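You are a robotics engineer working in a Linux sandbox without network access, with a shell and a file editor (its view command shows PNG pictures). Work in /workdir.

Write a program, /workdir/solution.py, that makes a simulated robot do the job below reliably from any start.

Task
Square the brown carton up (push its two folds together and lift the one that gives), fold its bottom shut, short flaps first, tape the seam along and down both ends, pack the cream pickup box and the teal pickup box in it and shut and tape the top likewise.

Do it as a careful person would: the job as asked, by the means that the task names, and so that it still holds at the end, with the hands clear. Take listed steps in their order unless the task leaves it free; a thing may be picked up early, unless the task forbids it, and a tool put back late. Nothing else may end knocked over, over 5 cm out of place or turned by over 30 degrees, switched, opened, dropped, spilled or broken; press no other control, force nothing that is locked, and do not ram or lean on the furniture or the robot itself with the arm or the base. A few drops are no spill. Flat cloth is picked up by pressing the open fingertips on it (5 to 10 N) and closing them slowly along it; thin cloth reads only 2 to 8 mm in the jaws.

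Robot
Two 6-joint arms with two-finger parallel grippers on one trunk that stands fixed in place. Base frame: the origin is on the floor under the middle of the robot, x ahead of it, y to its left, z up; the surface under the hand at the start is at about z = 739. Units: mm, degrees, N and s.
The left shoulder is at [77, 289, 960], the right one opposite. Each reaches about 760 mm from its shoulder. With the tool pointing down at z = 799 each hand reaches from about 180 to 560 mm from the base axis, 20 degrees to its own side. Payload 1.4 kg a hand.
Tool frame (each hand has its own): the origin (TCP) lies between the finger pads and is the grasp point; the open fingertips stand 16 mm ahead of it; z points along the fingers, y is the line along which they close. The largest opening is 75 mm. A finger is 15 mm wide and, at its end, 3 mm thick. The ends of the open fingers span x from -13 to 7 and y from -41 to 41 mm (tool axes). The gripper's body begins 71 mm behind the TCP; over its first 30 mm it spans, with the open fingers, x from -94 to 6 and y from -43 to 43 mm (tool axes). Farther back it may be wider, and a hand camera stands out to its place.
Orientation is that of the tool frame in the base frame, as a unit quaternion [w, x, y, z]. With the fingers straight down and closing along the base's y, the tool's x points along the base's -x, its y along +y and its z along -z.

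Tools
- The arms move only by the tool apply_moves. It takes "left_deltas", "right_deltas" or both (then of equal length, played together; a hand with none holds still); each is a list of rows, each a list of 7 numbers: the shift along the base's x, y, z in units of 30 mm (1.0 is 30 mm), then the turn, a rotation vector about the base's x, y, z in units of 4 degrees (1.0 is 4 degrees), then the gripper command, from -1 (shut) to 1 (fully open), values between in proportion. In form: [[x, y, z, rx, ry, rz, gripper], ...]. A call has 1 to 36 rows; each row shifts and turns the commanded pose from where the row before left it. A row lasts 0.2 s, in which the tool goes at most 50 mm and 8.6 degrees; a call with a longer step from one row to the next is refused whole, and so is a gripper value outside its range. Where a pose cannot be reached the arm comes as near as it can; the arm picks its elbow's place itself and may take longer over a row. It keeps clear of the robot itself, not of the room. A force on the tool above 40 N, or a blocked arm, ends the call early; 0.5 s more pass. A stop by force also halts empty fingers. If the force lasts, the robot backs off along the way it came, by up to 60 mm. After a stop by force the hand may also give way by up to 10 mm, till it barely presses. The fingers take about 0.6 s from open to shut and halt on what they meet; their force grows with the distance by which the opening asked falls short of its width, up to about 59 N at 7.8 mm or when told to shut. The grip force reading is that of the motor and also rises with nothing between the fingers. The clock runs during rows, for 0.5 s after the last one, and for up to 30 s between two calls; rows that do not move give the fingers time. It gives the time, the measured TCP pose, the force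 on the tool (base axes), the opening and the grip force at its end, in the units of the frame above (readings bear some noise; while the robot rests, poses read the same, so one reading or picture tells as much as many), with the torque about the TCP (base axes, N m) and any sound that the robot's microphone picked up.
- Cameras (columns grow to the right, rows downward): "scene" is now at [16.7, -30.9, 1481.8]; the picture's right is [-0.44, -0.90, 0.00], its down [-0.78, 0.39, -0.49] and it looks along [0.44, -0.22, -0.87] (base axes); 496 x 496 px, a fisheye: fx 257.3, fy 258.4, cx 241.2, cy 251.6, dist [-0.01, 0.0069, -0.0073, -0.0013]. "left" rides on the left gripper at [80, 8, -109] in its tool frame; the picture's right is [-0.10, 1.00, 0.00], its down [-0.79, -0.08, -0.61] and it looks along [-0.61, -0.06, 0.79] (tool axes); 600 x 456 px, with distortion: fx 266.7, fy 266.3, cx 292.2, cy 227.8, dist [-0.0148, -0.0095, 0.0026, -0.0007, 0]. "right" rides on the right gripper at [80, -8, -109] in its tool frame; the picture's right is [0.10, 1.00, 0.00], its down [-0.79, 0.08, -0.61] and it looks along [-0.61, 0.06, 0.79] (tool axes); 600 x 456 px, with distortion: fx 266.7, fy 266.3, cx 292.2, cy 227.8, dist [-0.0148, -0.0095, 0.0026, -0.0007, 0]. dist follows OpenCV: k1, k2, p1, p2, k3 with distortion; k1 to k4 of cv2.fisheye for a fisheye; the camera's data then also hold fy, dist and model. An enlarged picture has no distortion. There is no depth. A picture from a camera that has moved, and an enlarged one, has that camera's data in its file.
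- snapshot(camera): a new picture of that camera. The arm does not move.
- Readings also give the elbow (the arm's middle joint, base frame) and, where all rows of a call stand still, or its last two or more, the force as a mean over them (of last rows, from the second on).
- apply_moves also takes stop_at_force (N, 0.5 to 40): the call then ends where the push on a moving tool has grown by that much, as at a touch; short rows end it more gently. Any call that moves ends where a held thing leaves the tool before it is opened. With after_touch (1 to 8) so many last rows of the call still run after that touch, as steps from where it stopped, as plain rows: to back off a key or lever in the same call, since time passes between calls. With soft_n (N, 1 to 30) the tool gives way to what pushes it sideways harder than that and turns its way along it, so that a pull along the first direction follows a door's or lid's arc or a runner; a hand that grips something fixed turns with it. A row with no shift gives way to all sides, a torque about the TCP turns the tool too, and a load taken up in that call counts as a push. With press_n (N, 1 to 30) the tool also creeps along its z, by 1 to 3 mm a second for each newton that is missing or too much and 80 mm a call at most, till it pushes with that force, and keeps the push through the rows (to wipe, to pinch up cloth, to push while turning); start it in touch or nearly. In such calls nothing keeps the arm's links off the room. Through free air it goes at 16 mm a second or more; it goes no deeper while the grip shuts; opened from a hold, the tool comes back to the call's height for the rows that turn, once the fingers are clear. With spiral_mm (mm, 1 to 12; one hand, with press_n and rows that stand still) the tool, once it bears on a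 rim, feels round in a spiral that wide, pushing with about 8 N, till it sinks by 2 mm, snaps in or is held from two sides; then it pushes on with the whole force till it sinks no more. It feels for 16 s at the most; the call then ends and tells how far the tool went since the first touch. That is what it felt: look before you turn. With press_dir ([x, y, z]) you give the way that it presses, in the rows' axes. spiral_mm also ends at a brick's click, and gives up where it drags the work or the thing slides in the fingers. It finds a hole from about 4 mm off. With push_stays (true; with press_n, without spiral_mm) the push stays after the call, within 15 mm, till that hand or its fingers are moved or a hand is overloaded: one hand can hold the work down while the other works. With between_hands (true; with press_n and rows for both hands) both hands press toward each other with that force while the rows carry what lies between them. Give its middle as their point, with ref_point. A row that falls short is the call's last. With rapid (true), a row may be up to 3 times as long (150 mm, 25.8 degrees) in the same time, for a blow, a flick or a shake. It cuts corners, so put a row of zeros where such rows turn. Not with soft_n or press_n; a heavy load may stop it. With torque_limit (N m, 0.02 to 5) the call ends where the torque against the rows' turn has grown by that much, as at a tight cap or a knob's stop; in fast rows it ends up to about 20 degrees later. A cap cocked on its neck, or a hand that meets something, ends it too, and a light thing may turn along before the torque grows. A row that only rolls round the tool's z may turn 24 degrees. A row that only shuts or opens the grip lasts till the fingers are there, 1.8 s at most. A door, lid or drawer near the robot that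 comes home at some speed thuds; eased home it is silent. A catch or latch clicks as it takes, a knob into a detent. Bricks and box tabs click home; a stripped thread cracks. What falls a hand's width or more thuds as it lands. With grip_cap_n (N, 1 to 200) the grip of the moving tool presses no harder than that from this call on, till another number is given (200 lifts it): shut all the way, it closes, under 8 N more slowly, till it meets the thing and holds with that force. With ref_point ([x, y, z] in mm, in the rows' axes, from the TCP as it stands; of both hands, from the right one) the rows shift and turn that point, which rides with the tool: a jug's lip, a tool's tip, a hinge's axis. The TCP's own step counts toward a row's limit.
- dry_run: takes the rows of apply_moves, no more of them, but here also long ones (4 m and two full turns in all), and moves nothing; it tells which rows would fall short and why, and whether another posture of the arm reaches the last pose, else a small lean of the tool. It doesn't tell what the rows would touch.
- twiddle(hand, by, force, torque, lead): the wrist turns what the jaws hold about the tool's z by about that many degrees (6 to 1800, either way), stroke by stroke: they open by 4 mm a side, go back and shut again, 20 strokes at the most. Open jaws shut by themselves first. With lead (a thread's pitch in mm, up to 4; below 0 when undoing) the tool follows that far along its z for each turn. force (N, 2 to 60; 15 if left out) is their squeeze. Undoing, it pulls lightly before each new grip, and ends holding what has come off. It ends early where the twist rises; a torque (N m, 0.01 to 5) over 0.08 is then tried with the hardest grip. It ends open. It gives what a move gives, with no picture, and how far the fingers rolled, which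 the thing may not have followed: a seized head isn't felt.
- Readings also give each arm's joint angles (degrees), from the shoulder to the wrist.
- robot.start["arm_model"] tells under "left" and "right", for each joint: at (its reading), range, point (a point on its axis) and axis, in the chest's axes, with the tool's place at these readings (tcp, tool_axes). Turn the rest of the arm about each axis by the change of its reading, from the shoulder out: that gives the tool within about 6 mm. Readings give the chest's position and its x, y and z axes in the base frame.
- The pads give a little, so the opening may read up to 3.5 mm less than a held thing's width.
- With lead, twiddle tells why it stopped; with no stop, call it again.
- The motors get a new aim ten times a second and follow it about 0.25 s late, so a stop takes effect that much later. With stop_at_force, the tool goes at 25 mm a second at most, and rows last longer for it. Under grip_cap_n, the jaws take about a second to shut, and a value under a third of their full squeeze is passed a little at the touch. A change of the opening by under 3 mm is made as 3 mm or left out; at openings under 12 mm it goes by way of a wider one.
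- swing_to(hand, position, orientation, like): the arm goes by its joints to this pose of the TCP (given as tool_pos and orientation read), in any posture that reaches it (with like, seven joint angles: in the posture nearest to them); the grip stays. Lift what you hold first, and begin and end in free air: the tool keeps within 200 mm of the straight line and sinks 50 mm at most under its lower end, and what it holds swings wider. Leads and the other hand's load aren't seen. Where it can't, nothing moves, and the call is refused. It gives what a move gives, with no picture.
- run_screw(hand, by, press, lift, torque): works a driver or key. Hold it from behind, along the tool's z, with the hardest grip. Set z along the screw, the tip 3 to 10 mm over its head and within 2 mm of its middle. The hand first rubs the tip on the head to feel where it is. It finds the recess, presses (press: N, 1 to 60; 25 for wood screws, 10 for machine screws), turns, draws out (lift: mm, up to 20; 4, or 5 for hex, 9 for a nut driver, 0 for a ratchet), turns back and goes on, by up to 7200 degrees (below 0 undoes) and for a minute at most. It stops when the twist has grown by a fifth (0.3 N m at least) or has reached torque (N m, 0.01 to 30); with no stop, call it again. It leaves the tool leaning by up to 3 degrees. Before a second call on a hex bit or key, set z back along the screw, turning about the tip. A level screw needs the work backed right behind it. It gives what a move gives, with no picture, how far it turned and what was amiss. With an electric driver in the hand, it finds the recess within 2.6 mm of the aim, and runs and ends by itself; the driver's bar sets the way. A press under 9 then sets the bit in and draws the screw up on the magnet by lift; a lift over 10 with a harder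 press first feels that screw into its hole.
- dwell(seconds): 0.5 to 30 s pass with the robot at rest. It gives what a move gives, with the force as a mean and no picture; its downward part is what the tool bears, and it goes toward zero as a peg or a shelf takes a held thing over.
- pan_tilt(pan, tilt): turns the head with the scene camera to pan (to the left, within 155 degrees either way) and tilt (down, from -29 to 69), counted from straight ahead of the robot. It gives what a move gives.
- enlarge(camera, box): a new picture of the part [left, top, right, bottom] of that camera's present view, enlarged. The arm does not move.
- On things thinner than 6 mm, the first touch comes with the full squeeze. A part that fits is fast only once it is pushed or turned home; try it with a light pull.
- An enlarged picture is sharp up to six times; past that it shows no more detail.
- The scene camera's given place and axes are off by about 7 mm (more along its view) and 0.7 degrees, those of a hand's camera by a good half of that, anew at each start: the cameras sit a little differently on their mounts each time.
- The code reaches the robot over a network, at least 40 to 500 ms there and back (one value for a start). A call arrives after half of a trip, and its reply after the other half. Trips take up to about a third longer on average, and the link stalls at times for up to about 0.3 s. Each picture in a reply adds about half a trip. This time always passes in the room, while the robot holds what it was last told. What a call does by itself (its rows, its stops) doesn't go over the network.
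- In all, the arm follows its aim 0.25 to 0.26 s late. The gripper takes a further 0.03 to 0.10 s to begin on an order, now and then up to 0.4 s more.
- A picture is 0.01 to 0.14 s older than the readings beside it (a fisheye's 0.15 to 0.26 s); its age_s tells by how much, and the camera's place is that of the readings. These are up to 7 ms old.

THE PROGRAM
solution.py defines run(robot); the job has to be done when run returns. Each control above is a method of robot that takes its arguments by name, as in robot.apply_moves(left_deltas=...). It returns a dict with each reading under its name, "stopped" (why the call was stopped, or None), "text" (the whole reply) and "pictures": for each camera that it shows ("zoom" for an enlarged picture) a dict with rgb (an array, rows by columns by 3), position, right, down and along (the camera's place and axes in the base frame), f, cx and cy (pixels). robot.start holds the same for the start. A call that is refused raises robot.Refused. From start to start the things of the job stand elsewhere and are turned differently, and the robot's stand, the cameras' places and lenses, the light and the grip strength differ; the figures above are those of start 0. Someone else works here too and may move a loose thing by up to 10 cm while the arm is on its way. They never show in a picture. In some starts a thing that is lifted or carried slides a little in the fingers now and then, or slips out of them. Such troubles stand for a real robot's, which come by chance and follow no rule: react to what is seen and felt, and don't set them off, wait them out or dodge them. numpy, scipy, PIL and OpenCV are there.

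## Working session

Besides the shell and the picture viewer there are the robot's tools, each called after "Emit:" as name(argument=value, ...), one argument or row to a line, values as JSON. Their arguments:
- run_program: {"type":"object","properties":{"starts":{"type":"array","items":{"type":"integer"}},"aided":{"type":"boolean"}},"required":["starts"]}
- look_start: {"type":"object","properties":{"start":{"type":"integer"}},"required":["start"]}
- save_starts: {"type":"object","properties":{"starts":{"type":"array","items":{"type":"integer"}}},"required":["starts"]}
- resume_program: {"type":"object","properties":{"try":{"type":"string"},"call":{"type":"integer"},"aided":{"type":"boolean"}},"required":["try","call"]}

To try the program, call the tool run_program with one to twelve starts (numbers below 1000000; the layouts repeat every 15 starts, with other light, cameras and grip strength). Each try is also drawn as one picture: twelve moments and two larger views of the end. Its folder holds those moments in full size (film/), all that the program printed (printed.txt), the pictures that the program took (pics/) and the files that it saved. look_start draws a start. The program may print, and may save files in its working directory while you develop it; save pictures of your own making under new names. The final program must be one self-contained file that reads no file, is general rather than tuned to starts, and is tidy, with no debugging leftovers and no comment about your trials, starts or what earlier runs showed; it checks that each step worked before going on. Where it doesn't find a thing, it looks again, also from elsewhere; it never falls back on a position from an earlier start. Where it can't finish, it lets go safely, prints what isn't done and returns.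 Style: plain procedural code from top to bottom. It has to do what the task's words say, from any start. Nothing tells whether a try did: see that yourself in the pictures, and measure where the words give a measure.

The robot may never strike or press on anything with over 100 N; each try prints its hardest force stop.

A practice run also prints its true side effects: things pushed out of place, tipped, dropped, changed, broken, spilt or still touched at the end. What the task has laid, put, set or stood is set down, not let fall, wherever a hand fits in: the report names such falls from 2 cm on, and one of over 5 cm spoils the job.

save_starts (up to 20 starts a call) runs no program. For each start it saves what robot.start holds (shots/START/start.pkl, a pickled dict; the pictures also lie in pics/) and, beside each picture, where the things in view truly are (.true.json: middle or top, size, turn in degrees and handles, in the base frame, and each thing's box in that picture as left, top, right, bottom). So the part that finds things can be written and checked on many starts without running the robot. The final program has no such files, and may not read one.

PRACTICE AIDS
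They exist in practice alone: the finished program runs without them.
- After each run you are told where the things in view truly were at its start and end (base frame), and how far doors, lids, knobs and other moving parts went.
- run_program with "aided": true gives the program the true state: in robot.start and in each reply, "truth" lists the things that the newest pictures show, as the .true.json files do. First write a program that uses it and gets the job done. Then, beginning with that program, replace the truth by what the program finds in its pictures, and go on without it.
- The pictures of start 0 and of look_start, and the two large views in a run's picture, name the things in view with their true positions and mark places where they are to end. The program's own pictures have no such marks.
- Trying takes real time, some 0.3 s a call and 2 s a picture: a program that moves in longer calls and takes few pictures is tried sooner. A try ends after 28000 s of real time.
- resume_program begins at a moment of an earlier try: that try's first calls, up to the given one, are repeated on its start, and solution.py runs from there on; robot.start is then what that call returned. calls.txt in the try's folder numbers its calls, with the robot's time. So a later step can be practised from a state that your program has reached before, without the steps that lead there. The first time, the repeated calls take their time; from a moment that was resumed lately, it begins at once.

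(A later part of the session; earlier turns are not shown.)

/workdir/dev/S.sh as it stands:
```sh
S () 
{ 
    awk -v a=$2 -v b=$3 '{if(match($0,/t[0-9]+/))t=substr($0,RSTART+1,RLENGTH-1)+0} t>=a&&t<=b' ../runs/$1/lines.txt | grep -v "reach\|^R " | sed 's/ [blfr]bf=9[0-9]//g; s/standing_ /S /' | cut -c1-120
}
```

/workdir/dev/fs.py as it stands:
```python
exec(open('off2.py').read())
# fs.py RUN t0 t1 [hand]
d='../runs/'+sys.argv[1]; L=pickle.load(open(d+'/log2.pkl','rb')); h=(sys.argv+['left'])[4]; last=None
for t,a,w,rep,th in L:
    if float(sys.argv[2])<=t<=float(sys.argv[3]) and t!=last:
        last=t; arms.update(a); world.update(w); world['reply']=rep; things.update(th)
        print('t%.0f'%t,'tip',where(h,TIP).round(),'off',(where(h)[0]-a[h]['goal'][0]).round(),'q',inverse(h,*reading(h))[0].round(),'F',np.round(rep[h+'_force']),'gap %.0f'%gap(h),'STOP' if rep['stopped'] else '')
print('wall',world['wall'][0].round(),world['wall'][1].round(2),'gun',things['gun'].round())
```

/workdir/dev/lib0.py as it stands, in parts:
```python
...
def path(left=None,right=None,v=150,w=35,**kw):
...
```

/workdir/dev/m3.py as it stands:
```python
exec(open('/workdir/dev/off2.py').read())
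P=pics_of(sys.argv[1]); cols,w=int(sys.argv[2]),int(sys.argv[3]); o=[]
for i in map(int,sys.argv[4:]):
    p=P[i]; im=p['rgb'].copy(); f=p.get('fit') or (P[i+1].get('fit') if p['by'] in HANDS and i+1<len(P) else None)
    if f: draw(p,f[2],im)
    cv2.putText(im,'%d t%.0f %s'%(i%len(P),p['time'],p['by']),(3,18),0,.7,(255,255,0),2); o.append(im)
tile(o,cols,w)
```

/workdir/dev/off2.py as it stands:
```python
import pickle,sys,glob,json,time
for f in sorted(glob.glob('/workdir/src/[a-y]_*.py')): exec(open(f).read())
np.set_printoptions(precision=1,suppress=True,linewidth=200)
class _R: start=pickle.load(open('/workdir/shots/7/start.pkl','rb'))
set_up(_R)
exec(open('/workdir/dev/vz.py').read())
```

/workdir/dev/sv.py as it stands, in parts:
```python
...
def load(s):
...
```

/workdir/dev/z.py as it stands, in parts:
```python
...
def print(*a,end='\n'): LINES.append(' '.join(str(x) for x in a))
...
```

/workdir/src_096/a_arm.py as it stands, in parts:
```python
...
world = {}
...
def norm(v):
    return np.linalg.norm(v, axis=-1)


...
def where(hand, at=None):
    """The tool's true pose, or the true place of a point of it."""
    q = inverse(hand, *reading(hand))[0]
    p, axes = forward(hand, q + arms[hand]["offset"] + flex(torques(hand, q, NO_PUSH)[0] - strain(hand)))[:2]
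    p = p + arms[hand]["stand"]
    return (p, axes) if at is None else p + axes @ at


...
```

```bash
cd /workdir/dev; python3 fs.py 096_start27 164 225 right | cut -c1-200; grep -h "slide\|would meet\|other arm\|lying_car" ../runs/090_start12/lines.txt ../runs/094_start16/lines.txt | cut -c1-130 | head -50; python3 - <<'E'
import pickle,numpy as np
V,arms,w,TR,_=pickle.load(open('/workdir/runs/096_start27/cal.pkl','rb'))
for k in ('brown carton','teal pickup box','cream pickup box'): print({a:b for a,b in TR.get(k,{}).items() if a in('centre','yaw','top','size')})
print({h:(a['offset'].round(1),a['stand'].round(1)) for h,a in arms.items()})
E
```

```text
t166 tip [ 484. -106.  803.] off [-5. -1. -3.] q [ 28.  41.  88.  36.  -1. -60.] F [-3. -2. -0.] gap 0 
t173 tip [ 491. -101.  746.] off [1. 4. 4.] q [ 29.  47.  91.  25.  -1. -60.] F [-2. -0.  1.] gap 0 
t174 tip [ 490. -101.  740.] off [1. 3. 3.] q [ 28.  48.  91.  24.  -1. -60.] F [0. 0. 1.] gap 0 
t175 tip [ 491. -101.  737.] off [1. 3. 2.] q [ 28.  49.  91.  23.  -1. -60.] F [-0.  0.  0.] gap 0 
t176 tip [ 492. -100.  735.] off [2. 4. 4.] q [ 28.  49.  91.  23.  -1. -60.] F [-0.  1.  3.] gap 0 
t177 tip [ 492. -100.  735.] off [2. 4. 7.] q [ 28.  49.  91.  23.  -1. -60.] F [-1. -0.  3.] gap 0 
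t178 tip [ 492. -101.  735.] off [ 2.  4. 10.] q [ 28.  49.  91.  23.  -1. -60.] F [-2. -1.  5.] gap 0 
t181 tip [506. -24. 752.] off [14. 60. 18.] q [ 33.  50.  85.  19.   6. -58.] F [-0.  0. -0.] gap 0 
t184 tip [527. -46. 744.] off [0. 0. 0.] q [ 31.  50.  91.  13.   6. -80.] F [-3. -2.  9.] gap 0 
t187 tip [563. -62. 743.] off [13. 16. 10.] q [ 30.  52.  93.   1.  -1. -88.] F [-3.  1.  7.] gap 0 
t189 tip [ 590. -131.  793.] off [ 26. -39. -13.] q [ 24.  46.  90.  12.  -6. -90.] F [ 1.  0. -1.] gap 0 
t200 tip [ 405. -409. 1002.] off [ 28. -41. -10.] q [-16.  21.  70.  80.  -2.  -3.] F [-1.  1. -2.] gap 0 
t209 tip [ 541. -191.  804.] off [-3.  3. -2.] q [ 17.  40.  90.  30.  -1. -75.] F [2. 1. 0.] gap 0 
t216 tip [ 542. -192.  741.] off [-2.  3.  0.] q [ 17.  48.  92.  19.  -1. -75.] F [0. 0. 0.] gap 0 
t217 tip [ 541. -191.  737.] off [-2.  3.  0.] q [ 17.  48.  93.  19.  -1. -75.] F [ 0. -0.  1.] gap 0 
t218 tip [ 541. -192.  733.] off [-3.  3. -1.] q [ 17.  49.  93.  18.  -1. -75.] F [-0.  0.  1.] gap 0 
t219 tip [ 541. -192.  730.] off [-3.  3. -1.] q [ 17.  49.  93.  18.  -1. -75.] F [2. 0. 1.] gap 0 
t221 tip [ 541. -192.  730.] off [-2.  3.  2.] q [ 17.  49.  93.  18.  -1. -75.] F [-2. -0.  2.] gap 0 
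t222 tip [ 541. -192.  730.] off [-2.  3.  5.] q [ 17.  49.  93.  18.  -1. -75.] F [-2. -1.  3.] gap 0 
t224 tip [ 545. -123.  738.] off [ 2. 51.  5.] q [ 22.  50.  90.  16.   5. -73.] F [-2. -2.  0.] gap 0 
wall [435. 574. 730.] [0.1 1.  0. ] gun [552. 295. 729.  74.   0.]
t41 #7 lying_car 437 44 728 -7 2 0.34 
> t108 slide 
t113 #17 lying_car 436 45 728 -7 2 0.35 
  !! t130 left hand : row 4 (row 4: the arm would meet the other arm; short by 4.0 mm and 1.0 degrees)
  !! t131 left hand : row 1 (row 1: the arm would meet the other arm; short by 5.0 mm and 1.0 degrees)
t133 #18 lying_car 430 46 729 -41 2 0.37 
> t133 slide 
t136 #19 lying_car 430 46 729 -41 1 0.35 
t154 #20 lying_car 427 47 729 -89 2 0.39 
t159 #22 lying_car 424 47 729 -89 1 0.40 
t170 #29 lying_car 426 47 729 -89 2 0.38 
t195 #31 lying_car 426 52 729 -90 19 0.37 lw=19
t207 #38 lying_car 426 53 729 -90 18 0.37 lw=19
t238 #40 lying_car 425 50 729 -89 91 0.38 lw=91
t248 #41 lying_car 425 50 729 -89 91 0.38 lw=91
t509 #76 lying_car 384 1 729 -90 89 0.48 fbf=90 lbf=92 lw=91
t515 #77 lying_car 384 1 729 -90 89 0.48 bbf=90 fbf=90 lbf=92 lw=91
t54 #7 lying_car 453 -7 741 177 2 0.34 
> t184 slide 
t189 #20 lying_car 454 -5 741 177 2 0.35 
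  !! t204 right hand : row 7 (row 7: the arm would meet the other arm; short by 8.0 mm and 2.0 degrees)
  !! t205 left hand : row 1 (row 1: the arm would meet the other arm; short by 4.0 mm and 1.0 degrees)
  !! t211 left hand : row 4 (row 4: the arm would meet the other arm; short by 5.0 mm and 2.0 degrees)
  !! t212 left hand : row 1 (row 1: the arm would meet the other arm; short by 12.0 mm and 2.0 degrees)
t216 #21 lying_car 449 46 741 227 2 0.36 
> t216 slide 
t221 #22 lying_car 452 47 741 228 2 0.31 
t246 #24 lying_car 420 50 741 268 2 0.36 
t252 #26 lying_car 420 50 741 268 5 0.39 
t283 #33 lying_car 421 50 741 268 4 0.38 
t315 #35 lying_car 419 54 741 268 26 0.36 lw=23
t343 #42 lying_car 419 54 741 268 26 0.34 lw=23
t382 #44 lying_car 415 64 741 269 91 0.42 lw=91
t397 #45 lying_car 415 65 741 269 91 0.44 lw=91
t739 #81 lying_car 388 3 742 -90 88 0.43 bbf=90 fbf=91 lbf=94 lw=91 rbf=96
t750 #82 lying_car 387 3 742 -90 88 0.43 bbf=90 fbf=91 lbf=94 lw=91 rbf=96
{'centre': [443.0, 45.0, 736.0], 'size': [200.0, 91.0, 4.0], 'yaw': -7.0}
{'centre': [573.0, -234.0, 752.0], 'size': [94.0, 51.0, 34.0], 'yaw': 100.0}
{'centre': [455.0, -342.0, 752.0], 'size': [94.0, 51.0, 34.0], 'yaw': -180.0}
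{'left': (array([ 0.2,  0.3, -0. ,  0.4, -0.7,  0.6]), array([0.8, 1.7, 3.3])), 'right': (array([ 0.3, -0.5, -0.5, -0.2,  0.1,  0.8]), array([-5.5, -0. ,  0.6]))}
```

```bash
cd /workdir/dev; cat ../src/i_pack.py; . S.sh; S 096_start34 480 1100 | cut -c1-150 | grep -v "heard" | head -70
```

```text
# ---------------------------------------------------------------- turning the carton over and packing it

def tipping(values, lying, place):
    """The lines through the carton, a little behind its centre of weight, as it is tipped forward by a quarter turn."""
    half, to_flaps, to_bottom = WIDTH / 2 + BOARD, LEG, LONG_HINGE + BOARD / 2
    behind, ahead, height = (22, to_bottom + 22, half) if lying else (12, half + 12, to_flaps - 8)
    yaw = values[3] + 180 * lying
    start, lines = on_table(values) + heading(yaw + 90) * behind, []
    for s in np.linspace(0, 1, 10):
        up = height * cos(90 * s) + ahead * sin(90 * s) + (7 if 0 < s < 1 else -2 * s)
        lines.append(np.r_[start + s * (place - start) + Z * up, yaw + s * (90 - yaw), 88 * s - 48])
    return lines


def turn_over():
    """Turns the carton onto its taped bottom by two quarter turns."""
    make_room(HANDLING)
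    turn_carton(0, 90)
    place, quarters = work_place(0), 0
    stages = [(standing_carton, np.r_[place + Z * LEG, 90, 90, open_flaps()[::-1]]),
              (lying_carton, np.r_[place, -90, 90]),
              (standing_carton, np.r_[place + Z * (LONG_HINGE + BOARD / 2), 90, 90, open_flaps()])]
    for _ in range(7):
        attempt(carry_by_end_walls, stages[quarters][0], tipping(things["carton"], quarters, place), 12)
        quarters = recognise(stages)
        if quarters == 2:
            return
    raise Failed("the carton could not be turned over")


def packing(values, box, side, roll, aside, along_by, up):
    """The held box in or over one side of the carton, rolled so that the hand leans away from that side's wall."""
    along, across = carton_axes(values)
    floor = on_table(values) + along * along_by + Z * 2 * BOARD
    roll *= np.interp(up, [60, 150], [1, 0])
    height = (box[6] - 3) * cos(roll) + box[5] / 2 * sin(roll) + up
    return aim(floor + side * across * aside + Z * height, turn(side * roll * along) @ leaning(along, PACKING_TILT), at=TCP)


def put_in(name, *berth):
    """Sets a box down toward the carton's left end, which leaves the right flap room to be creased.

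    The hand is as long as the carton, so first its body dips past the left flap and then its camera past the right one.
    """
    take(name)
    box = things[name]
    move(right=shifted("right", Z * 110), speed=120)
    fly(right=aim(on_table(things["carton"]) + [0, -230, 220], leaning(heading(45), PACKING_TILT), at=TCP))
    check_carton(standing_carton)
    way = [packing(things["carton"], box, *berth, *step) for step in ((10, 175), (10, 150), (10, 60), (10, 31), (30, 29), (30, 15), (21, 0))]
    move(right=way[0], speed=120)
    move(right=way[1:4], speed=50)
    for goal in way[4:]:
        move(right=goal, speed=40)
        if world["boxes astray"] and where("right")[0][2] > goal[0][2] + 12:
            break
    arms["right"].update(holds=None, load=NO_LOAD)
    things[name] = np.r_[on_table(goal[0]), things["carton"][3], box[4:]]
    move(right=[shifted("right")] * 2 + [shifted("right", opening=box[5] + 7)] * 4)
    move(right=[packing(things["carton"], box, *berth, 21, up) for up in (60, 150)], speed=60, grip_cap_n=200)


def in_carton(name):
    return (abs(np.array(carton_axes(things["carton"])) @ (things[name][:3] - things["carton"][:3])) < [LENGTH / 2, WIDTH / 2]).all()


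def seen_inside(name):
    """Looks into the carton from the right hand for the box's colour."""
    floor, (along, across) = on_table(things["carton"]), carton_axes(things["carton"])
    move(right=aim(floor - along * 20 + Z * 205, leaning(along, PACKING_TILT), 75, at=TCP))
    pic = hand_corrected(look_from("right"), arms["right"])
    park("right")
    red, green, _ = cv2.blur(colours(pic, sheet(floor + Z * 40 - along * 95 - across * 65, along, across, 190, 130)), (5, 5)).T
    card = green - red < np.percentile(green - red, 30)
    tint, light = (shade - np.median(shade[card]) for shade in (green - red, green))
    return np.mean((tint > 0.3) & (light > -0.2) if name == "teal box" else (tint > 0.06) & (light > 0.45)) > 0.05


def settle_boxes():
    """Lifts the carton's right end by its flap, so that a box that lies astray slides out of that flap's way."""
    values = things["carton"]
    along, across = carton_axes(values)
    edge = on_table(values) + along * (LENGTH / 2 + BOARD)
    p, axes = astride_short_flap("right", values, 0)[:2]
    way_up = [aim(edge + turn(a * across) @ (p - edge), turn(0.6 * a * across) @ axes, 0, at=TCP) for a in (0, 0, 0, 0, 12, 24, 38, 38)]
    fly(right=astride_short_flap("right", values, 40, 65))
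    check_carton(standing_carton)
    move(right=astride_short_flap("right", values, 40), speed=80, grip_cap_n=200)
    move(right=way_up + way_up[:2:-1], speed=40)
    move(right=[astride_short_flap("right", values, 40)] * 4 + [astride_short_flap("right", values, 40, 65)])
    park("right")


def pack(name, *berth):
    """Packs a box. Its berth is the side of the carton, the hand's roll and the distance from the middle."""
    for _ in range(8):
        place = see_thing(name)[:2]
        if in_carton(name):
            return
        if norm(place - things["carton"][:2]) < 235:
            turn_carton(min(place[1] + 280, 160), 90)
        make_room([name])
        turn_carton(0, 90)
        if not attempt(put_in, name, *berth):
            see_flaps(things["carton"][5:9], ())
        if seen_inside(name):
            world["boxes astray"] |= name in fallen
            return
    raise Failed("the %s could not be packed" % name)


  !! t483 stopped in row 1 (left hand): the force on the tool passed its limit at 40 N (the readings are from after the 
!!! back_out t483 an arm stopped in row 1 (left hand): the force on the tool p
> t496 seam_taped 
t496 #62 S 388 39 852 30 91 96 93 98 98 1 -1 -0 0 0.39 bbf=48 fbf=53 lw=91
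t496 #63 S 387 39 852 30 91 96 93 98 97 -0 -0 0 1 0.38 bbf=48 fbf=53 lw=91
tape [  0   0   0   2  -1   0  -1 -40 -10  -9 -10  -3  -2  -2  -2  -1]
t496 #65 S 387 39 852 30 91 96 93 98 99 -0 -0 0 1 0.38 bbf=48 fbf=53 lw=91
t496 #66 S 388 39 852 30 91 95 93 54 48 2 -1 0 2 0.47 bbf=48 fbf=53 lw=91
t496 #67 lying_gun 475 437 730 -52 0 0.55 
> t496 carry_by_end_walls 
t510 #69 S 387 39 852 30 91 95 93 54 48 2 -0 -0 2 0.48 bbf=48 fbf=53 lw=91
t523 #70 S 375 63 852 31 92 95 94 54 48 1 -0 0 1 0.46 bbf=48 fbf=53 lw=92
> t523 hold_shut 
t528 #71 S 375 63 852 31 93 95 93 54 48 1 -1 0 1 0.47 bbf=48 fbf=53 lw=92
t536 #72 S 386 42 852 31 92 92 96 84 91 1 -0 -1 0 0.45 bbf=80 btf=5 fbf=89 lw=92
t536 #73 S 387 42 852 31 92 92 95 84 91 1 -0 -2 1 0.45 bbf=80 btf=5 fbf=89 lw=92
> t536 take_gun 
t543 #74 lying_gun 471 435 729 -51 0 0.48 
> t552 see_gun 
gun [0.8 1.  0.4 0. ]
> t565 see_gun 
gun [ 1.5  1.6  0.4 -3.7]
> t597 see_gun 
gun [ 2.2 -0.4  0.4 -3.8]
> t626 put_gun_down 
> t631 see_gun 
gun [ 2.9  1.3  0.4 -3.6]
> t640 seam_taped 
t640 #79 S 384 45 852 30 92 98 95 85 82 1 -0 1 0 0.38 lw=92
t640 #80 S 384 44 852 30 92 98 95 83 82 0 -0 1 -0 0.38 lw=92
tape [41 36 35 33 37 40 44 47 48 50 51 53 52 54 55 56]
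tape [14 19 19]
> t656 turn_over 
t656 #83 lying_gun 482 440 729 -52 0 0.55 
t656 #85 pickup_bo 460 -298 737 -50 97 53 34 0.60 
t656 #87 pickup_bo 555 -256 737 78 96 51 33 0.63 
> t656 carry_by_end_walls 
t665 #89 S 384 45 852 30 92 98 95 90 90 0 -0 2 -0 0.36 lw=92
t681 #90 S 374 4 852 90 91 98 94 89 90 1 0 1 0 0.42 lw=92
> t681 carry_by_end_walls 
t685 #91 S 375 5 852 90 92 98 95 89 90 1 -0 1 0 0.40 lw=92
t705 #93 lying_car 385 4 736 -90 88 0.59 lw=92
> t705 carry_by_end_walls 
t712 #94 lying_car 385 4 736 -90 88 0.54 lw=92
t732 #96 S 375 3 783 90 88 -0 0 2 1 91 91 91 90 0.41 lw=92
t732 #97 pickup_bo 460 -298 737 -50 97 53 34 0.64 
t732 #98 pickup_bo 460 -298 737 -50 97 53 34 0.61 
> t732 put_in cream box
t742 #100 pickup_bo 463 -299 737 -50 97 53 34 0.66 
t757 #101 S 375 3 783 90 88 -0 0 2 0 91 91 91 89 0.43 lw=92
t781 #103 pickup_bo 554 -256 737 79 96 51 33 0.64 
t781 #104 pickup_bo 555 -256 737 78 96 51 33 0.68 
> t781 put_in teal box
t788 #106 pickup_bo 555 -258 737 78 96 51 33 0.81 
t801 #107 S 378 30 783 91 88 0 0 2 -2 91 90 92 90 0.38 lw=92
!!! back_out t801 the carton has moved
  !! t813 right hand : row 2 (row 2: joint 4 at its end (1 is at the shoulder); short by 15.0 mm and 5.0 degrees)
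t827 #108 S 378 31 783 91 89 1 -0 4 -2 91 90 92 90 0.38 lw=92
t827 #109 S 378 30 783 91 88 1 -0 5 -2 91 89 93 90 0.39 lw=92
!!! not seen inside
t839 #111 pickup_bo 553 -257 737 79 96 51 33 0.70 
t839 #112 pickup_bo 553 -257 737 79 96 51 33 0.68 
> t839 carry_by_end_walls 
t846 #114 S 378 30 783 91 88 0 -0 5 -2 91 90 92 90 0.39 lw=92
t860 #115 S 377 2 783 90 88 -0 0 5 -2 92 90 93 90 0.38 lw=92
> t860 put_in teal box
t865 #116 pickup_bo 553 -259 737 79 96 51 33 0.81 
t878 #117 S 377 3 783 90 89 0 -0 5 -2 92 90 93 90 0.37 lw=92
t903 #119 S 376 5 783 92 89 -1 -2 5 0 91 90 93 90 0.38 lw=92
t903 #120 S 376 4 783 92 89 -1 -1 5 0 91 90 93 90 0.39 lw=92
```

```bash
cd /workdir/dev; . S.sh; S 096_start34 903 1200 | cut -c1-150 | head -40; python3 fs.py 096_start34 878 900 right | cut -c1-130; cat ../src/g_fold.py | sed -n 1,219p
```

```text
t903 #119 S 376 5 783 92 89 -1 -2 5 0 91 90 93 90 0.38 lw=92
t903 #120 S 376 4 783 92 89 -1 -1 5 0 91 90 93 90 0.39 lw=92
> t903 bend_short_flaps 
t911 #121 S 375 5 783 92 89 -1 -1 5 0 91 89 93 90 0.37 lw=92
t932 #122 S 376 4 783 92 88 75 105 5 -4 91 89 94 90 0.42 ltf=74 lw=92 rtf=77
t932 #123 S 376 4 783 92 88 74 77 4 -4 92 89 94 91 0.45 ltf=74 lw=92 rtf=77
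> t932 carry_by_end_walls 
t939 #124 S 376 4 783 92 88 74 100 4 -4 92 89 93 92 0.42 ltf=74 lw=92 rtf=77
t956 #125 S 382 64 783 31 88 74 101 1 -2 94 88 94 93 0.35 ltf=74 lw=92 rtf=76
> t956 crease_long_flaps 
> t956 trap_short_flap 
t962 #126 S 382 64 783 31 88 74 100 1 -2 93 88 93 93 0.34 ltf=74 lw=92 rtf=76
t1038 #127 S 340 113 783 35 88 89 90 48 46 94 88 93 94 0.26 ltf=74 lw=91 rtf=76
t1038 #129 S 341 112 783 35 89 89 91 -3 1 94 89 93 93 0.34 ltf=74 lw=91 rtf=76
> t1038 carry_by_end_walls 
t1048 #130 S 341 112 783 35 89 89 90 -3 1 95 89 93 93 0.34 ltf=74 lw=91 rtf=76
t1063 #131 S 376 65 783 34 89 89 89 0 2 96 90 92 93 0.35 ltf=74 lw=91 rtf=76
> t1063 crease_long_flaps 
> t1063 trap_short_flap 
t1069 #132 S 375 65 783 34 89 89 88 1 2 96 90 92 93 0.36 ltf=74 lw=91 rtf=76
!!! back_out t1096 the fingertips have slid off a long flap
t1109 #133 S 327 119 783 41 89 86 86 1 1 96 90 92 93 0.36 ltf=74 lw=91 rtf=76
t1109 #134 S 326 119 783 42 89 85 84 1 -0 96 90 92 93 0.32 ltf=74 lw=91 rtf=76
> t1109 carry_by_end_walls 
t1117 #135 S 326 119 783 41 89 85 85 1 1 96 90 91 94 0.36 ltf=74 lw=91 rtf=76
t1132 #136 S 375 65 783 33 89 85 84 1 2 97 90 91 94 0.35 ltf=74 lw=91 rtf=76
> t1132 crease_long_flaps 
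> t1132 trap_short_flap 
t1138 #137 S 375 65 783 33 89 84 83 1 1 97 90 91 94 0.35 ltf=74 lw=91 rtf=76
!!! back_out t1165 the fingertips have slid off a long flap
t1177 #138 S 326 120 783 40 89 74 77 1 1 97 88 92 94 0.40 ltf=74 lw=91 rtf=76
t1177 #139 S 326 120 783 40 89 74 75 1 1 96 89 91 97 0.40 ltf=74 lw=91 rtf=76
> t1177 carry_by_end_walls 
t1186 #140 S 326 120 783 40 89 74 75 1 1 96 89 91 97 0.40 ltf=74 lw=91 rtf=76
t878 tip [ 377. -220.  940.] off [-4.  3. -1.] q [ 14.  11.  97.  64.   4. -28.] F [ 2. -1. -1.] gap 52 
t883 tip [356.  19. 930.] off [ 3. -0. -2.] q [ 47.  36.  62.  74.   7. -40.] F [-3. -3. -3.] gap 52 
t887 tip [353.  16. 799.] off [ 3. -3.  5.] q [ 43.  51.  67.  64.  17. -43.] F [0. 1. 2.] gap 52 
t888 tip [352.  34. 793.] off [ 3. -5.  1.] q [ 44.  55.  61.  66.  17. -41.] F [-1. -2. -2.] gap 52 
t890 tip [351.  32. 787.] off [ 2. -7.  8.] q [ 45.  55.  62.  65.  16. -41.] F [-2. -2.  3.] gap 52 
t891 tip [354.  31. 771.] off [5. 1. 8.] q [ 44.  56.  65.  61.  17. -42.] F [1. 2. 0.] gap 52 
t894 tip [352.  31. 768.] off [3. 1. 5.] q [ 44.  56.  66.  60.  17. -42.] F [-1.  0.  1.] gap 58 
t897 tip [356.  28. 904.] off [ 3. -2. -4.] q [ 48.  37.  66.  68.   7. -39.] F [ 1.  1. -0.] gap 58 
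t898 tip [378. -16. 921.] off [ 2. -5. -5.] q [ 41.  35.  66.  73.   8. -45.] F [-1. -0. -1.] gap 75 
wall [430. 594. 738.] [0. 1. 0.] gun [482. 440. 729. -52.   0.]
# ---------------------------------------------------------------- turning the standing carton and folding its flaps
# The left hand works on the flaps at the positive end and side of the carton's axes, the right hand on the others.

FOR_TAPING = 62, 31    # the y and the yaw at which both arms reach all along the seam


def carton_axes(values):
    return heading(values[3]), heading(values[3] + 90)


def see_flaps(expected, doubtful):
    """Measures the standing carton and the angles of its upper flaps, trying every angle for the doubtful ones."""
    values = np.r_[things["carton"][:5], expected, things["carton"][9:]]
    values, _, pic = seek("carton", standing_carton, values, [5, 5, 0, 3, 2] + [5] * 4 + [1] * 4)

    def support(option):
        evidence, count = ratings(standing_carton, option, np.zeros((1, len(option))), [pic], 3)
        return evidence[0] - 0.25 * count

    for i in doubtful:
        values = max((np.r_[values[:i], angle, values[i + 1:]] for angle in range(-30, 112, 2)), key=support)
    things["carton"] = values
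    return measure("carton", standing_carton, [2, 2, 0, 1, 1] + [2] * 8)[5:9]


def on_end_walls(line, out=0, squeeze=0, back=0):
    """The outsides of both hands' fingertips where a line meets the end walls, or drawn back and up.

    A line is x, y, z, yaw and how far the hands are turned about it.
    """
    along, across = carton_axes(line)
    grip = []
    for inward, toward in ((-along, -Y), (along, heading(75 + line[3] / 6))):
        axes = turn(line[4] * along) @ frame(leaning(toward, 52)[:, 2], across)
        grip.append(aim(line[:3] - inward * (LENGTH / 2 + BOARD + 2 + out) + (Z * (line[2] < on_table(line)[2] + 90) - axes[:, 2]) * back, axes, 0, inward * squeeze))
    return grip


def carry_by_end_walls(model, lines, squeeze):
    """Takes the carton between the fingertips on the first line and leaves it on the last."""
    fly(**dict(zip(HANDS, on_end_walls(lines[0] * [1, 1, 1, 1, 0], 25, back=70))))
    check_carton(model)
    move_both([on_end_walls(lines[0], 15)])
    move_both([on_end_walls(lines[0], 0, force) for force in (2, 5, squeeze)], speed=40)
    move_both([on_end_walls(line, 0, squeeze) for line in lines], speed=50)
    move_both([on_end_walls(lines[-1]), on_end_walls(lines[-1], 20), on_end_walls(lines[-1] * [1, 1, 1, 1, 0], 30, back=70)], speed=100)
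    park(*HANDS)


def astride_short_flap(hand, line, opening, up=0):
    along, across = carton_axes(line)
    return aim(line[:3] + along * SIDE[hand] * (LENGTH + BOARD) / 2 + Z * (85 + up), leaning(-across, 48), opening, at=TCP)


def carry_by_flaps(lines):
    """Takes the carton by its upright short flaps; while it is open at both ends, a squeeze would fold it flat again."""
    fly(**{hand: astride_short_flap(hand, lines[0], 40, 65) for hand in HANDS})
    check_carton(standing_carton)
    steps = [(lines[0], 40)] + [(line, 0) for line in lines[:1] * 4 + lines] + [(lines[-1], 40)] * 4 + [(lines[-1], 40, 65)]
    move(**{hand: [astride_short_flap(hand, *step) for step in steps] for hand in HANDS}, speed=60)
    park(*HANDS)


def turn_carton(y, yaw, slack=18):
    """Carries the standing carton to y in the middle of the table, and turns it."""
    carried = 0
    for _ in range(8):
        start, limp = things["carton"][:4], things["carton"][5:].max() < 60
        goal = np.r_[work_place(y)[:2], start[2], yaw + (yaw - start[3]) / 20]
        if norm(goal[:2] - start[:2]) < slack + 2 * carried and abs(yaw - start[3]) < 2 + slack / 8 + carried:
            return
        lines = [np.r_[start + s * (goal - start), 0] + [0, 0, 15 if 0 < s < 1 else 10, 0, 0] for s in np.linspace(0, 1, 7)]
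        if attempt(carry_by_flaps, lines) if limp else attempt(carry_by_end_walls, standing_carton, lines, 9):
            things["carton"], carried = np.r_[goal, things["carton"][4:]], carried + 1
        measure("carton", standing_carton, [6, 6, 0, 4, 2] + [2] * 8)
    raise Failed("the carton could not be turned")


def on_short_flap(hand, values, inward_by, up, push=0, tilt=35, aside_by=12):
    """The fingertips at a place counted from a short flap's hinge."""
    out, aside = SIDE[hand] * np.array(carton_axes(values))
    spot = values[:3] + out * (LENGTH / 2 - inward_by) + aside * aside_by + Z * (SHORT_HINGE + up)
    return aim(spot, leaning(-out, tilt), 0, -unit(out * up + Z * inward_by) * push)


def spread_long_flaps(values):
    """Bends both long flaps a little outward, since one that leans in blocks the short ones."""
    steps = [(50, 130, 40), (95, 130, 45), (95, 62, 45), (95, 58, 90), (95, 58, 90), (95, 62, 45), (95, 130, 45), (50, 130, 40)]
    paths = {hand: [on_short_flap(hand, values, inward_by, up, aside_by=aside) for inward_by, up, aside in steps] for hand in HANDS}
    fly(**{hand: path[0] for hand, path in paths.items()})
    check_carton(standing_carton)
    move(**paths, speed=60)
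    park(*HANDS)


def bend_short_flaps(values, seconds):
    """Bends both short flaps far down, so that they spring back to about level. Packed boxes stop the left one early."""
    arc = [(22, 53, 4), (38, 50, 4), (55, 30, 4), (61, 0, 4), (53, -28, 4, 37), (41, -45, 4, 29), (25, -52, 4, 18), (9, -55, 4, 9)]
    arcs = {"left": arc[:5] + arc[4:5] * 3 if world["taped ends"] else arc, "right": arc}
    fly(**{hand: on_short_flap(hand, values, -30, 110) for hand in HANDS})
    check_carton(standing_carton)
    move(**{hand: on_short_flap(hand, values, -30, 55) for hand in HANDS})
    move(**{hand: on_short_flap(hand, values, 22, 53, 2) for hand in HANDS}, speed=50)
    if norm((where("left", TIP) - where("right", TIP))[:2]) > LENGTH + 1:
        raise Disturbed("the short flaps are blocked")
    move(**{hand: [on_short_flap(hand, values, *step) for step in arcs[hand]] for hand in HANDS}, speed=60)
    wait(seconds)
    move(**{hand: [on_short_flap(hand, values, *step[:2], 0, *step[3:]) for step in arcs[hand][:1:-1] + [(30, 70), (-30, 120)]]
            for hand in HANDS}, speed=60)
    park(*HANDS)


def fold_short_flaps():
    due = np.array([62 if world["taped ends"] else 100, 100])
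    for tries in range(5):
        turn_carton(0, 90, 40)
        if not attempt(bend_short_flaps, things["carton"], 0.5 + tries):
            if see_flaps(things["carton"][5:9], (5, 6))[2:].max() > 5 - 2 * tries:
                attempt(spread_long_flaps, things["carton"])
                see_flaps([*things["carton"][5:7], 0, 0], ())
        elif (see_flaps([*due, *things["carton"][7:9]], (5, 6))[:2] > 0.65 * due).all():
            things["carton"][5:7] = np.maximum(things["carton"][5:7], 2 * due - 100)
            return
    raise Failed("the short flaps would not stay folded")


def long_hinge(hand, values):
    """The point of the hinge at which a hand works on its long flap, and the way from there to the seam."""
    along, inward = heading(values[3]), -SIDE[hand] * heading(values[3] + 90)
    return values[:3] + along * 44 * world["taped ends"] - inward * (WIDTH + BOARD) / 2 + Z * LONG_HINGE, inward


def on_long_flap(hand, values, angle, push=0, radius=55):
    """The fingertips on the outside of a long flap that stands at an angle."""
    hinge, inward = long_hinge(hand, values)
    way, face = Z * cos(angle) + inward * sin(angle), inward * cos(angle) - Z * sin(angle)
    axes = leaning(turn((-10, -40)[HANDS.index(hand)] * Z) @ inward, np.interp(angle, [-30, 0, 20, 60], [55, 70, 70, 42]))
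    slope = np.interp(angle, [6, 45, 85], [0, 40, 85])
    return aim(hinge + way * radius - face * 5, axes, 0, (inward * cos(slope) - Z * sin(slope)) * push)


def bend_long_flaps(hands, values, step, slips, **goals):
    """Pushes long flaps over by one more step, and notes in `slips` how to steer the slippery fingertips back to their place."""
    if not step:
        move(**{hand: [on_long_flap(hand, values, -35, 0, 60), on_long_flap(hand, values, -15)] for hand in hands})
    radii = {}
    for hand in hands:
        rest = values[7 + HANDS.index(hand)]
        angle = max(step, rest + min(step, 22))
        radii[hand] = np.interp(angle, [20, 60], [55, 48])
        goals[hand] = on_long_flap(hand, values, angle, np.interp(angle - rest, [-2, 6, 40], [0, 3.5, 8.5]), radii[hand] - slips[hand])
    move(**goals, speed=60)
    for hand in hands:
        radius = norm(where(hand, TIP) - long_hinge(hand, values)[0])
        slips[hand] = np.clip(slips[hand] + 0.9 * (radius - radii[hand]), -20, 20)
        if not 22 < radius < 72:
            raise Disturbed("the fingertips have slid off a long flap")


def leave_long_flaps(values):
    """Eases the fingertips off the long flaps and lifts them clear."""
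    paths = {}
    for hand in HANDS:
        hinge, inward = long_hinge(hand, values)
        tip = where(hand, TIP) - hinge
        angle = np.degrees(np.arctan2(tip @ inward, tip[2]))
        paths[hand] = [on_long_flap(hand, values, angle - 15, 0, norm(tip)), on_long_flap(hand, values, 15, 0, 95),
                       on_long_flap(hand, values, -25, 0, 105)]
    move(**paths, speed=50)


def trap_short_flap(values, slips):
    """Folds the right long flap over the left short one and keeps it pressed down.

    Meanwhile one left finger holds the short flap down and the other backs the carton up.
    """
    hinge, inward = long_hinge("left", values)
    axes = leaning(heading(values[3]), 0)

    def astride(up, out, push=0):
        return aim(hinge + Z * up - inward * out, axes, 44, inward * push - Z * (up < 0), TIP - 22 * inward @ axes)

    fly(left=astride(110, 22), right=on_long_flap("right", values, -30, 0, 100))
    check_carton(standing_carton)
    move(left=[astride(-8, 22), astride(-8, 3)], speed=60)
    for step in range(0, 66, 6):
        bend_long_flaps(["right"], values, step, slips, left=astride(-8, 2, np.interp(step, [0, 12, 36, 60], [1, 5, 5, 1])))
    move(left=[astride(-8, 12), astride(110, 22)], speed=100)
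    fly(left=on_long_flap("left", values, -30, 0, 100))
    for step in range(66, 90, 6):
        bend_long_flaps(["right"], values, step, slips)
    move(right=on_long_flap("right", values, 88, 15, 48 - slips["right"]), speed=40)


def crease_long_flaps(values):
    slips, one_by_one = dict.fromkeys(HANDS, 0), world["taped ends"] and values[7] < 12
    if one_by_one:
        trap_short_flap(values, slips)
    else:
        fly(**{hand: on_long_flap(hand, values, -30, 0, 100) for hand in HANDS})
        check_carton(standing_carton)
    for step in range(0, 90, 6):
        bend_long_flaps(["left"] if one_by_one else HANDS, values, step, slips)
    wait(12)
    leave_long_flaps(values)
    park(*HANDS)


def fold_long_flaps():
    """Creases both long flaps, so that they stay about half shut."""
    for _ in range(8):
        if things["carton"][7:9].min() > 35:
            return
        turn_carton(*FOR_TAPING)
        values = things["carton"]
        see_flaps([92, 92, 46, 46] if attempt(crease_long_flaps, values) else values[5:9], (7, 8))
    raise Failed("the long flaps would not stay folded")
```

```bash
cd /workdir/dev; python3 m3.py 096_start34 3 420 107 110 118 120 123 126; python3 fs.py 096_start34 757 782 right | cut -c1-130;  python3 fs.py 096_start34 905 932 right | cut -c1-130
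```

```text
t762 tip [404.  17. 935.] off [ 0. -2.  0.] q [ 42.  49.  39.  85.   7. -44.] F [-4. -2. -4.] gap 52 
t766 tip [408.  12. 798.] off [ 0. -7.  1.] q [ 47.  38.  93.  29.  -6. -43.] F [-0.  0. -1.] gap 52 
t767 tip [412.  32. 798.] off [ 4. -7.  2.] q [ 48.  42.  87.  32.  -7. -42.] F [-1. -1. -1.] gap 52 
t768 tip [413.  30. 792.] off [ 5. -9. 10.] q [ 48.  42.  88.  30.  -8. -42.] F [0. 0. 0.] gap 52 
t770 tip [416.  21. 779.] off [ 7. -9. 13.] q [ 48.  43.  90.  27.  -9. -44.] F [1. 1. 7.] gap 52 
t772 tip [416.  19. 779.] off [  7. -10.  12.] q [ 48.  43.  90.  27.  -9. -44.] F [-1.  1.  9.] gap 59 
t776 tip [407.  26. 911.] off [ 3. -4.  2.] q [ 43.  50.  43.  80.   7. -44.] F [-3. -1. -1.] gap 60 
t777 tip [379. -14. 929.] off [ 4. -3.  3.] q [ 41.  35.  65.  73.   8. -45.] F [2. 2. 1.] gap 75 
t781 tip [ 381. -373. 1014.] off [ 1. -5.  1.] q [-13.   5.  87.  72.  -2.   2.] F [ 3.  0. -0.] gap 75 
wall [430. 594. 738.] [0. 1. 0.] gun [482. 440. 729. -52.   0.]
t911 tip [ 394. -127.  934.] off [ 2. -1. -0.] q [ 17.  16.  95.  60.  33. -69.] F [1. 0. 1.] gap 0 
t914 tip [ 394. -126.  881.] off [ 2. -1.  1.] q [ 17.  18. 104.  48.  33. -69.] F [-1.  0.  1.] gap 0 
t916 tip [392. -86. 876.] off [  2. -12.  -1.] q [ 24.  21. 101.  45.  29. -60.] F [-0. -5.  2.] gap 0 
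t920 tip [415. -48. 798.] off [24. 36. 28.] q [ 34.  36.  94.  39.   9. -55.] F [-3.  6.  8.] gap 0 
t928 tip [ 394. -128.  943.] off [ 2. -3. -1.] q [ 17.  15.  93.  62.  32. -69.] F [ 0.  1. -1.] gap 0 
t932 tip [ 382. -368. 1015.] off [ 3. -0.  2.] q [-12.   5.  86.  72.  -2.   3.] F [-1.  0. -1.] gap 0 
wall [430. 594. 738.] [0. 1. 0.] gun [482. 440. 729. -52.   0.]
```

View /workdir/m.png

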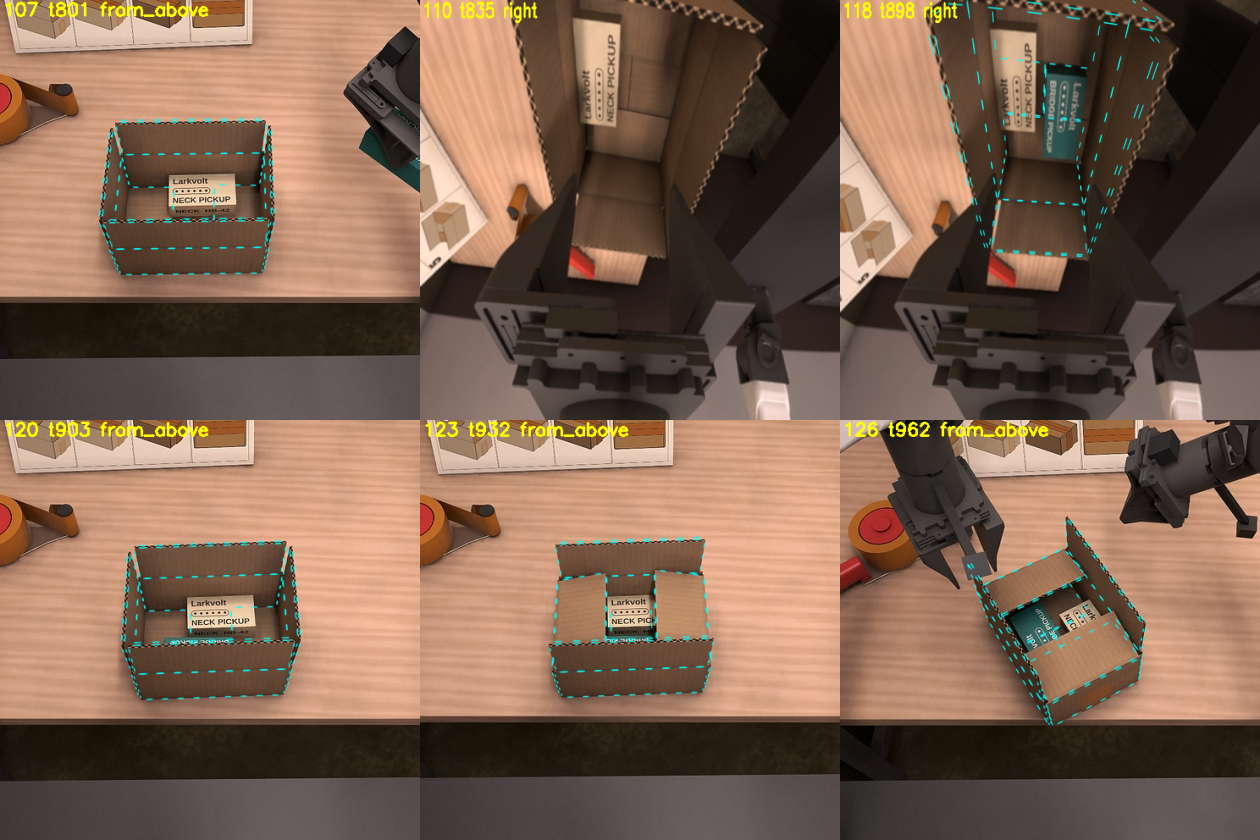

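```bash
cd /workdir/dev; cat > pk3.py <<'E'
exec(open('off2.py').read())
import os
for d in sorted(sum([glob.glob('../runs/%s*'%r) for r in sys.argv[1:]],[])):
    if not os.path.exists(d+'/log2.pkl'): continue
    L=pickle.load(open(d+'/log2.pkl','rb')); out=[]; prev=None; c0=None
    for t,a,w,rep,th in L:
        h=a['right'].get('holds')
        if prev and not h and w.get('taped ends')==1 and len(th['carton'])>6:
            arms.update(a); world.update(w); world['reply']=rep
            if norm((where('right')[0]-th['carton'][:3])[:2])<90:
                c0=th['carton'].copy(); out.append('| %s off %s Fz %.0f'%(prev[0][0],(where('right')[0]-a['right']['goal'][0]).round().astype(int),rep['right_force'][2]))
        if c0 is not None and norm(th['carton'][:4]-c0[:4])>1e-6:
            out.append('C%s'%(th['carton'][[0,1,3]]-c0[[0,1,3]]).round().astype(int)); c0=None
        prev=h
    print(d[-11:],*out)
E
python3 pk3.py 094 095 096; cat pk2.py | head -40
```

```text
094_start15 | c off [ 0 -3  2] Fz 1 C[-3 -1  2] | t off [-2  2  2] Fz 1 C[2 2 1]
094_start16 | c off [-2  1  0] Fz 0 C[-7  3  2] | t off [-4  2 -1] Fz -0 C[-1  4  1]
094_start17 | c off [ 2 -3  3] Fz 0 C[-3  0  2] | t off [-2  1  2] Fz 0 C[0 2 1]
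094_start18 | c off [ 2 -3  1] Fz 1 C[-4 -2  2] | t off [ 1 -2  2] Fz 2 C[1 0 1]
094_start19 | c off [1 0 2] Fz 1 C[-4 -3  2] | t off [-2  0  6] Fz 1 C[-1  1  1]
094_start20 | c off [1 2 3] Fz 2 C[-3  2  2] | t off [0 3 4] Fz 2 C[0 3 2]
094_start22 | c off [-2 -1  1] Fz 1 C[-4  0  2] | t off [-4  1  3] Fz 2 C[1 2 2]
094_start24 | c off [2 0 4] Fz 1 C[-5 -2  2] | t off [1 1 3] Fz 1 C[-1  0  2]
095_start19
096_start25 | c off [ 3 -3  2] Fz 2 C[-3 -1  2] | t off [-2  1  2] Fz 1 C[0 0 1]
096_start26
096_start27
096_start28 | c off [-1  0  0] Fz 1 C[-2  2  3] | t off [-4  2  2] Fz 2 C[1 4 2]
096_start29
096_start34 | c off [  7 -10  12] Fz 9 C[ 3 27  1] | t off [3 1 5] Fz 1 C[-1  1  2]
096_start36 | c off [1 4 4] Fz 0 C[-2  0  2] | t off [0 4 6] Fz 4 C[2 3 1]
096_start38
exec(open('off2.py').read())
import re
for r in sys.argv[1:]:
  for d in sorted(glob.glob('../runs/%s'%(r if 'start' in r else r+'_*'))):
    L=pickle.load(open(d+'/log2.pkl','rb'))
    ts=[int(m) for m in re.findall(r'> t(\d+) put_in',open(d+'/lines.txt').read())]
    for t0 in ts:
        for t,a,w,rep,th in L:
            if t0+10<t<t0+35 and len(th['carton'])>5 and a['right']['holds']:
                arms.update(a); world.update(w); world['reply']=rep; things.update(th)
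                c=th['carton']; A=np.array([*carton_axes(c),Z]); p=A@(where('right')[0]-on_table(c)); g=A@(a['right']['goal'][0]-on_table(c))
                if g[2]<100 and abs(g[0])<60 and (p-g)[2]>6:
                    q=inverse('right',*reading('right'))[0]; P,ax,pts,pins=forward('right',q)
                    tau=-(strain('right')-torques('right',q,NO_PUSH)[1])
                    J=np.c_[np.cross(pins,P-pts)/1000,pins]; W=np.linalg.solve(J,tau); F,M=A@W[:3],A@W[3:]*1000
                    r0=np.cross(F,M)/(F@F); at=r0+F*(160-p[2]-r0[2])/F[2]
                    print(d[8:],t0,'z%d'%p[2],'F',F.round(1),'line at z160',(at+p).round(),'tool',(A.T@at@where('right')[1]).round())
```

```bash
cd /workdir/dev; . S.sh; S 096_start29 400 2000 | cut -c1-150 | grep -v "heard\| S " | head -100
```

```text
t404 #59 lying_gun 363 533 722 -32 0 0.54 
> t404 hold_shut 
> t420 take_gun 
t428 #64 lying_gun 362 532 721 -31 0 0.45 
> t435 see_gun 
gun [-0.3  0.4  0.7  0. ]
  !! t443 stopped in row 10 (left hand): the held thing left the tool; the commanded pose is now the measured one
!!! back_out t443 an arm stopped in row 10 (left hand): the held thing left th
> t450 seam_taped 
tape [  0  -1   0   0  -3  -3  -4 -21 -13  -4 -19  -6  -6  -4  -3  -3]
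t450 #71 lying_gun 509 441 722 -78 0 0.46 
t450 #73 lying_gun 692 337 722 174 0 0.52 
t450 #74 lying_gun 536 171 722 -158 90 0.39 
t450 #75 lying_gun 691 341 722 -160 180 0.43 
t450 #76 lying_gun 570 179 722 -159 270 0.54 
> t450 swing_gun 
t498 #78 lying_gun 680 256 722 142 0 0.53 
> t498 swing_gun 
t514 #79 lying_gun 617 197 722 102 0 0.44 
> t514 swing_gun 
t529 #80 lying_gun 635 207 722 109 0 0.51 
> t529 swing_gun 
t544 #81 lying_gun 587 189 722 89 0 0.56 
> t544 swing_gun 
t559 #82 lying_gun 566 186 722 79 0 0.51 
> t559 carry gun
t564 #83 lying_gun 579 187 724 79 0 0.42 
t564 #85 lying_gun 470 156 723 -5 0 0.21 
t564 #86 lying_gun 560 181 718 -158 90 0.47 
t564 #87 lying_gun 531 212 722 150 180 0.20 
t564 #88 lying_gun 554 233 722 -158 270 0.59 
t582 #89 lying_gun 551 232 722 -158 270 0.59 
> t582 swing_gun 
t596 #90 lying_gun 552 232 722 -158 270 0.59 
> t596 swing_gun 
t610 #91 lying_gun 577 368 722 -143 270 0.38 
t610 #93 lying_gun 478 315 722 40 0 0.59 
t610 #94 lying_gun 443 248 722 32 90 0.39 
t610 #95 lying_gun 471 321 722 59 180 0.47 
t610 #96 lying_gun 590 411 722 -145 270 0.44 
> t610 carry gun
t624 #97 lying_gun 481 318 719 39 0 0.51 
t639 #98 lying_gun 597 327 721 74 0 0.48 
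t643 #99 lying_gun 595 326 721 74 0 0.55 
> t643 carry_by_end_walls 
> t659 hold_shut 
> t671 take_gun 
t678 #105 lying_gun 603 326 722 75 0 0.44 
> t686 see_gun 
gun [ 2.1 -0.1  0.8  0. ]
  !! t693 stopped in row 10 (left hand): the held thing left the tool; the commanded pose is now the measured one
!!! back_out t693 an arm stopped in row 10 (left hand): the held thing left th
> t704 seam_taped 
tape [  0   0   0   4  -2  -3  -5 -14 -12  -9 -17  -6  -4  -6  -4  -3]
t704 #112 lying_gun 527 164 721 122 0 0.21 
t704 #114 lying_gun 475 133 721 95 0 0.22 
t704 #115 lying_gun 531 227 721 -159 90 0.39 
t704 #116 lying_gun 506 147 721 134 180 0.22 
t704 #117 lying_gun 567 178 721 -159 270 0.47 
> t704 swing_gun 
t744 #119 lying_gun 537 240 721 -157 270 0.47 
> t744 swing_gun 
t758 #120 lying_gun 530 236 721 -157 270 0.50 
> t758 swing_gun 
t771 #121 lying_gun 535 239 721 -157 270 0.57 
> t771 swing_gun 
t785 #122 lying_gun 489 127 721 -154 270 0.27 
t785 #124 lying_gun 482 342 721 -144 0 0.23 
t785 #125 lying_gun 373 268 721 -82 90 0.19 
t785 #126 lying_gun 480 344 721 -119 180 0.28 
t785 #127 lying_gun 480 347 721 -141 270 0.32 
t798 #128 lying_gun 526 146 721 -153 270 0.27 
t798 #130 lying_gun 480 344 721 -143 0 0.23 
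t798 #131 lying_gun 380 265 721 -86 90 0.20 
t798 #132 lying_gun 482 342 721 -121 180 0.28 
t798 #133 lying_gun 490 356 721 -141 270 0.33 
t811 #134 lying_gun 487 145 721 -149 270 0.22 
t811 #136 lying_gun 479 344 721 -143 0 0.23 
t811 #137 lying_gun 374 268 721 -83 90 0.21 
t811 #138 lying_gun 481 344 721 -120 180 0.29 
t811 #139 lying_gun 477 349 721 -140 270 0.36 
> t811 swing_gun 
t837 #140 lying_gun 268 464 721 -115 270 0.31 
t837 #142 lying_gun 397 175 721 -106 0 0.19 
t837 #143 lying_gun 256 327 721 -103 90 0.22 
t837 #144 lying_gun 385 378 721 -72 180 0.25 
t837 #145 lying_gun 529 130 721 -156 270 0.34 
t850 #146 lying_gun 268 462 721 -115 270 0.29 
t850 #148 lying_gun 376 377 721 -91 0 0.24 
t850 #149 lying_gun 387 256 721 -88 90 0.19 
t850 #150 lying_gun 386 379 721 -72 180 0.25 
t850 #151 lying_gun 500 119 721 -156 270 0.28 
t863 #152 lying_gun 268 463 721 -115 270 0.31 
t863 #154 lying_gun 408 97 721 -158 0 0.19 
t863 #155 lying_gun 390 259 721 -89 90 0.20 
t863 #156 lying_gun 386 379 721 -72 180 0.26 
t863 #157 lying_gun 511 119 721 -160 270 0.34 
t876 #158 lying_gun 383 386 721 -94 270 0.20 
t876 #160 lying_gun 394 175 721 -105 0 0.18 
t876 #161 lying_gun 392 258 721 -89 90 0.19 
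```

```bash
cd /workdir/dev; python3 m3.py 096_start29 4 380 73 82 88 89 93 117 119 121 127 139 140 144; grep -i -A12 "side effect" ../runs/096_start29/*.txt | head -20; ls ../runs/096_start29
```

```text
cal.pkl
calls.txt
film
film.png
lines.txt
log2.pkl
pics
pics.pkl
printed.txt
solution.py
```

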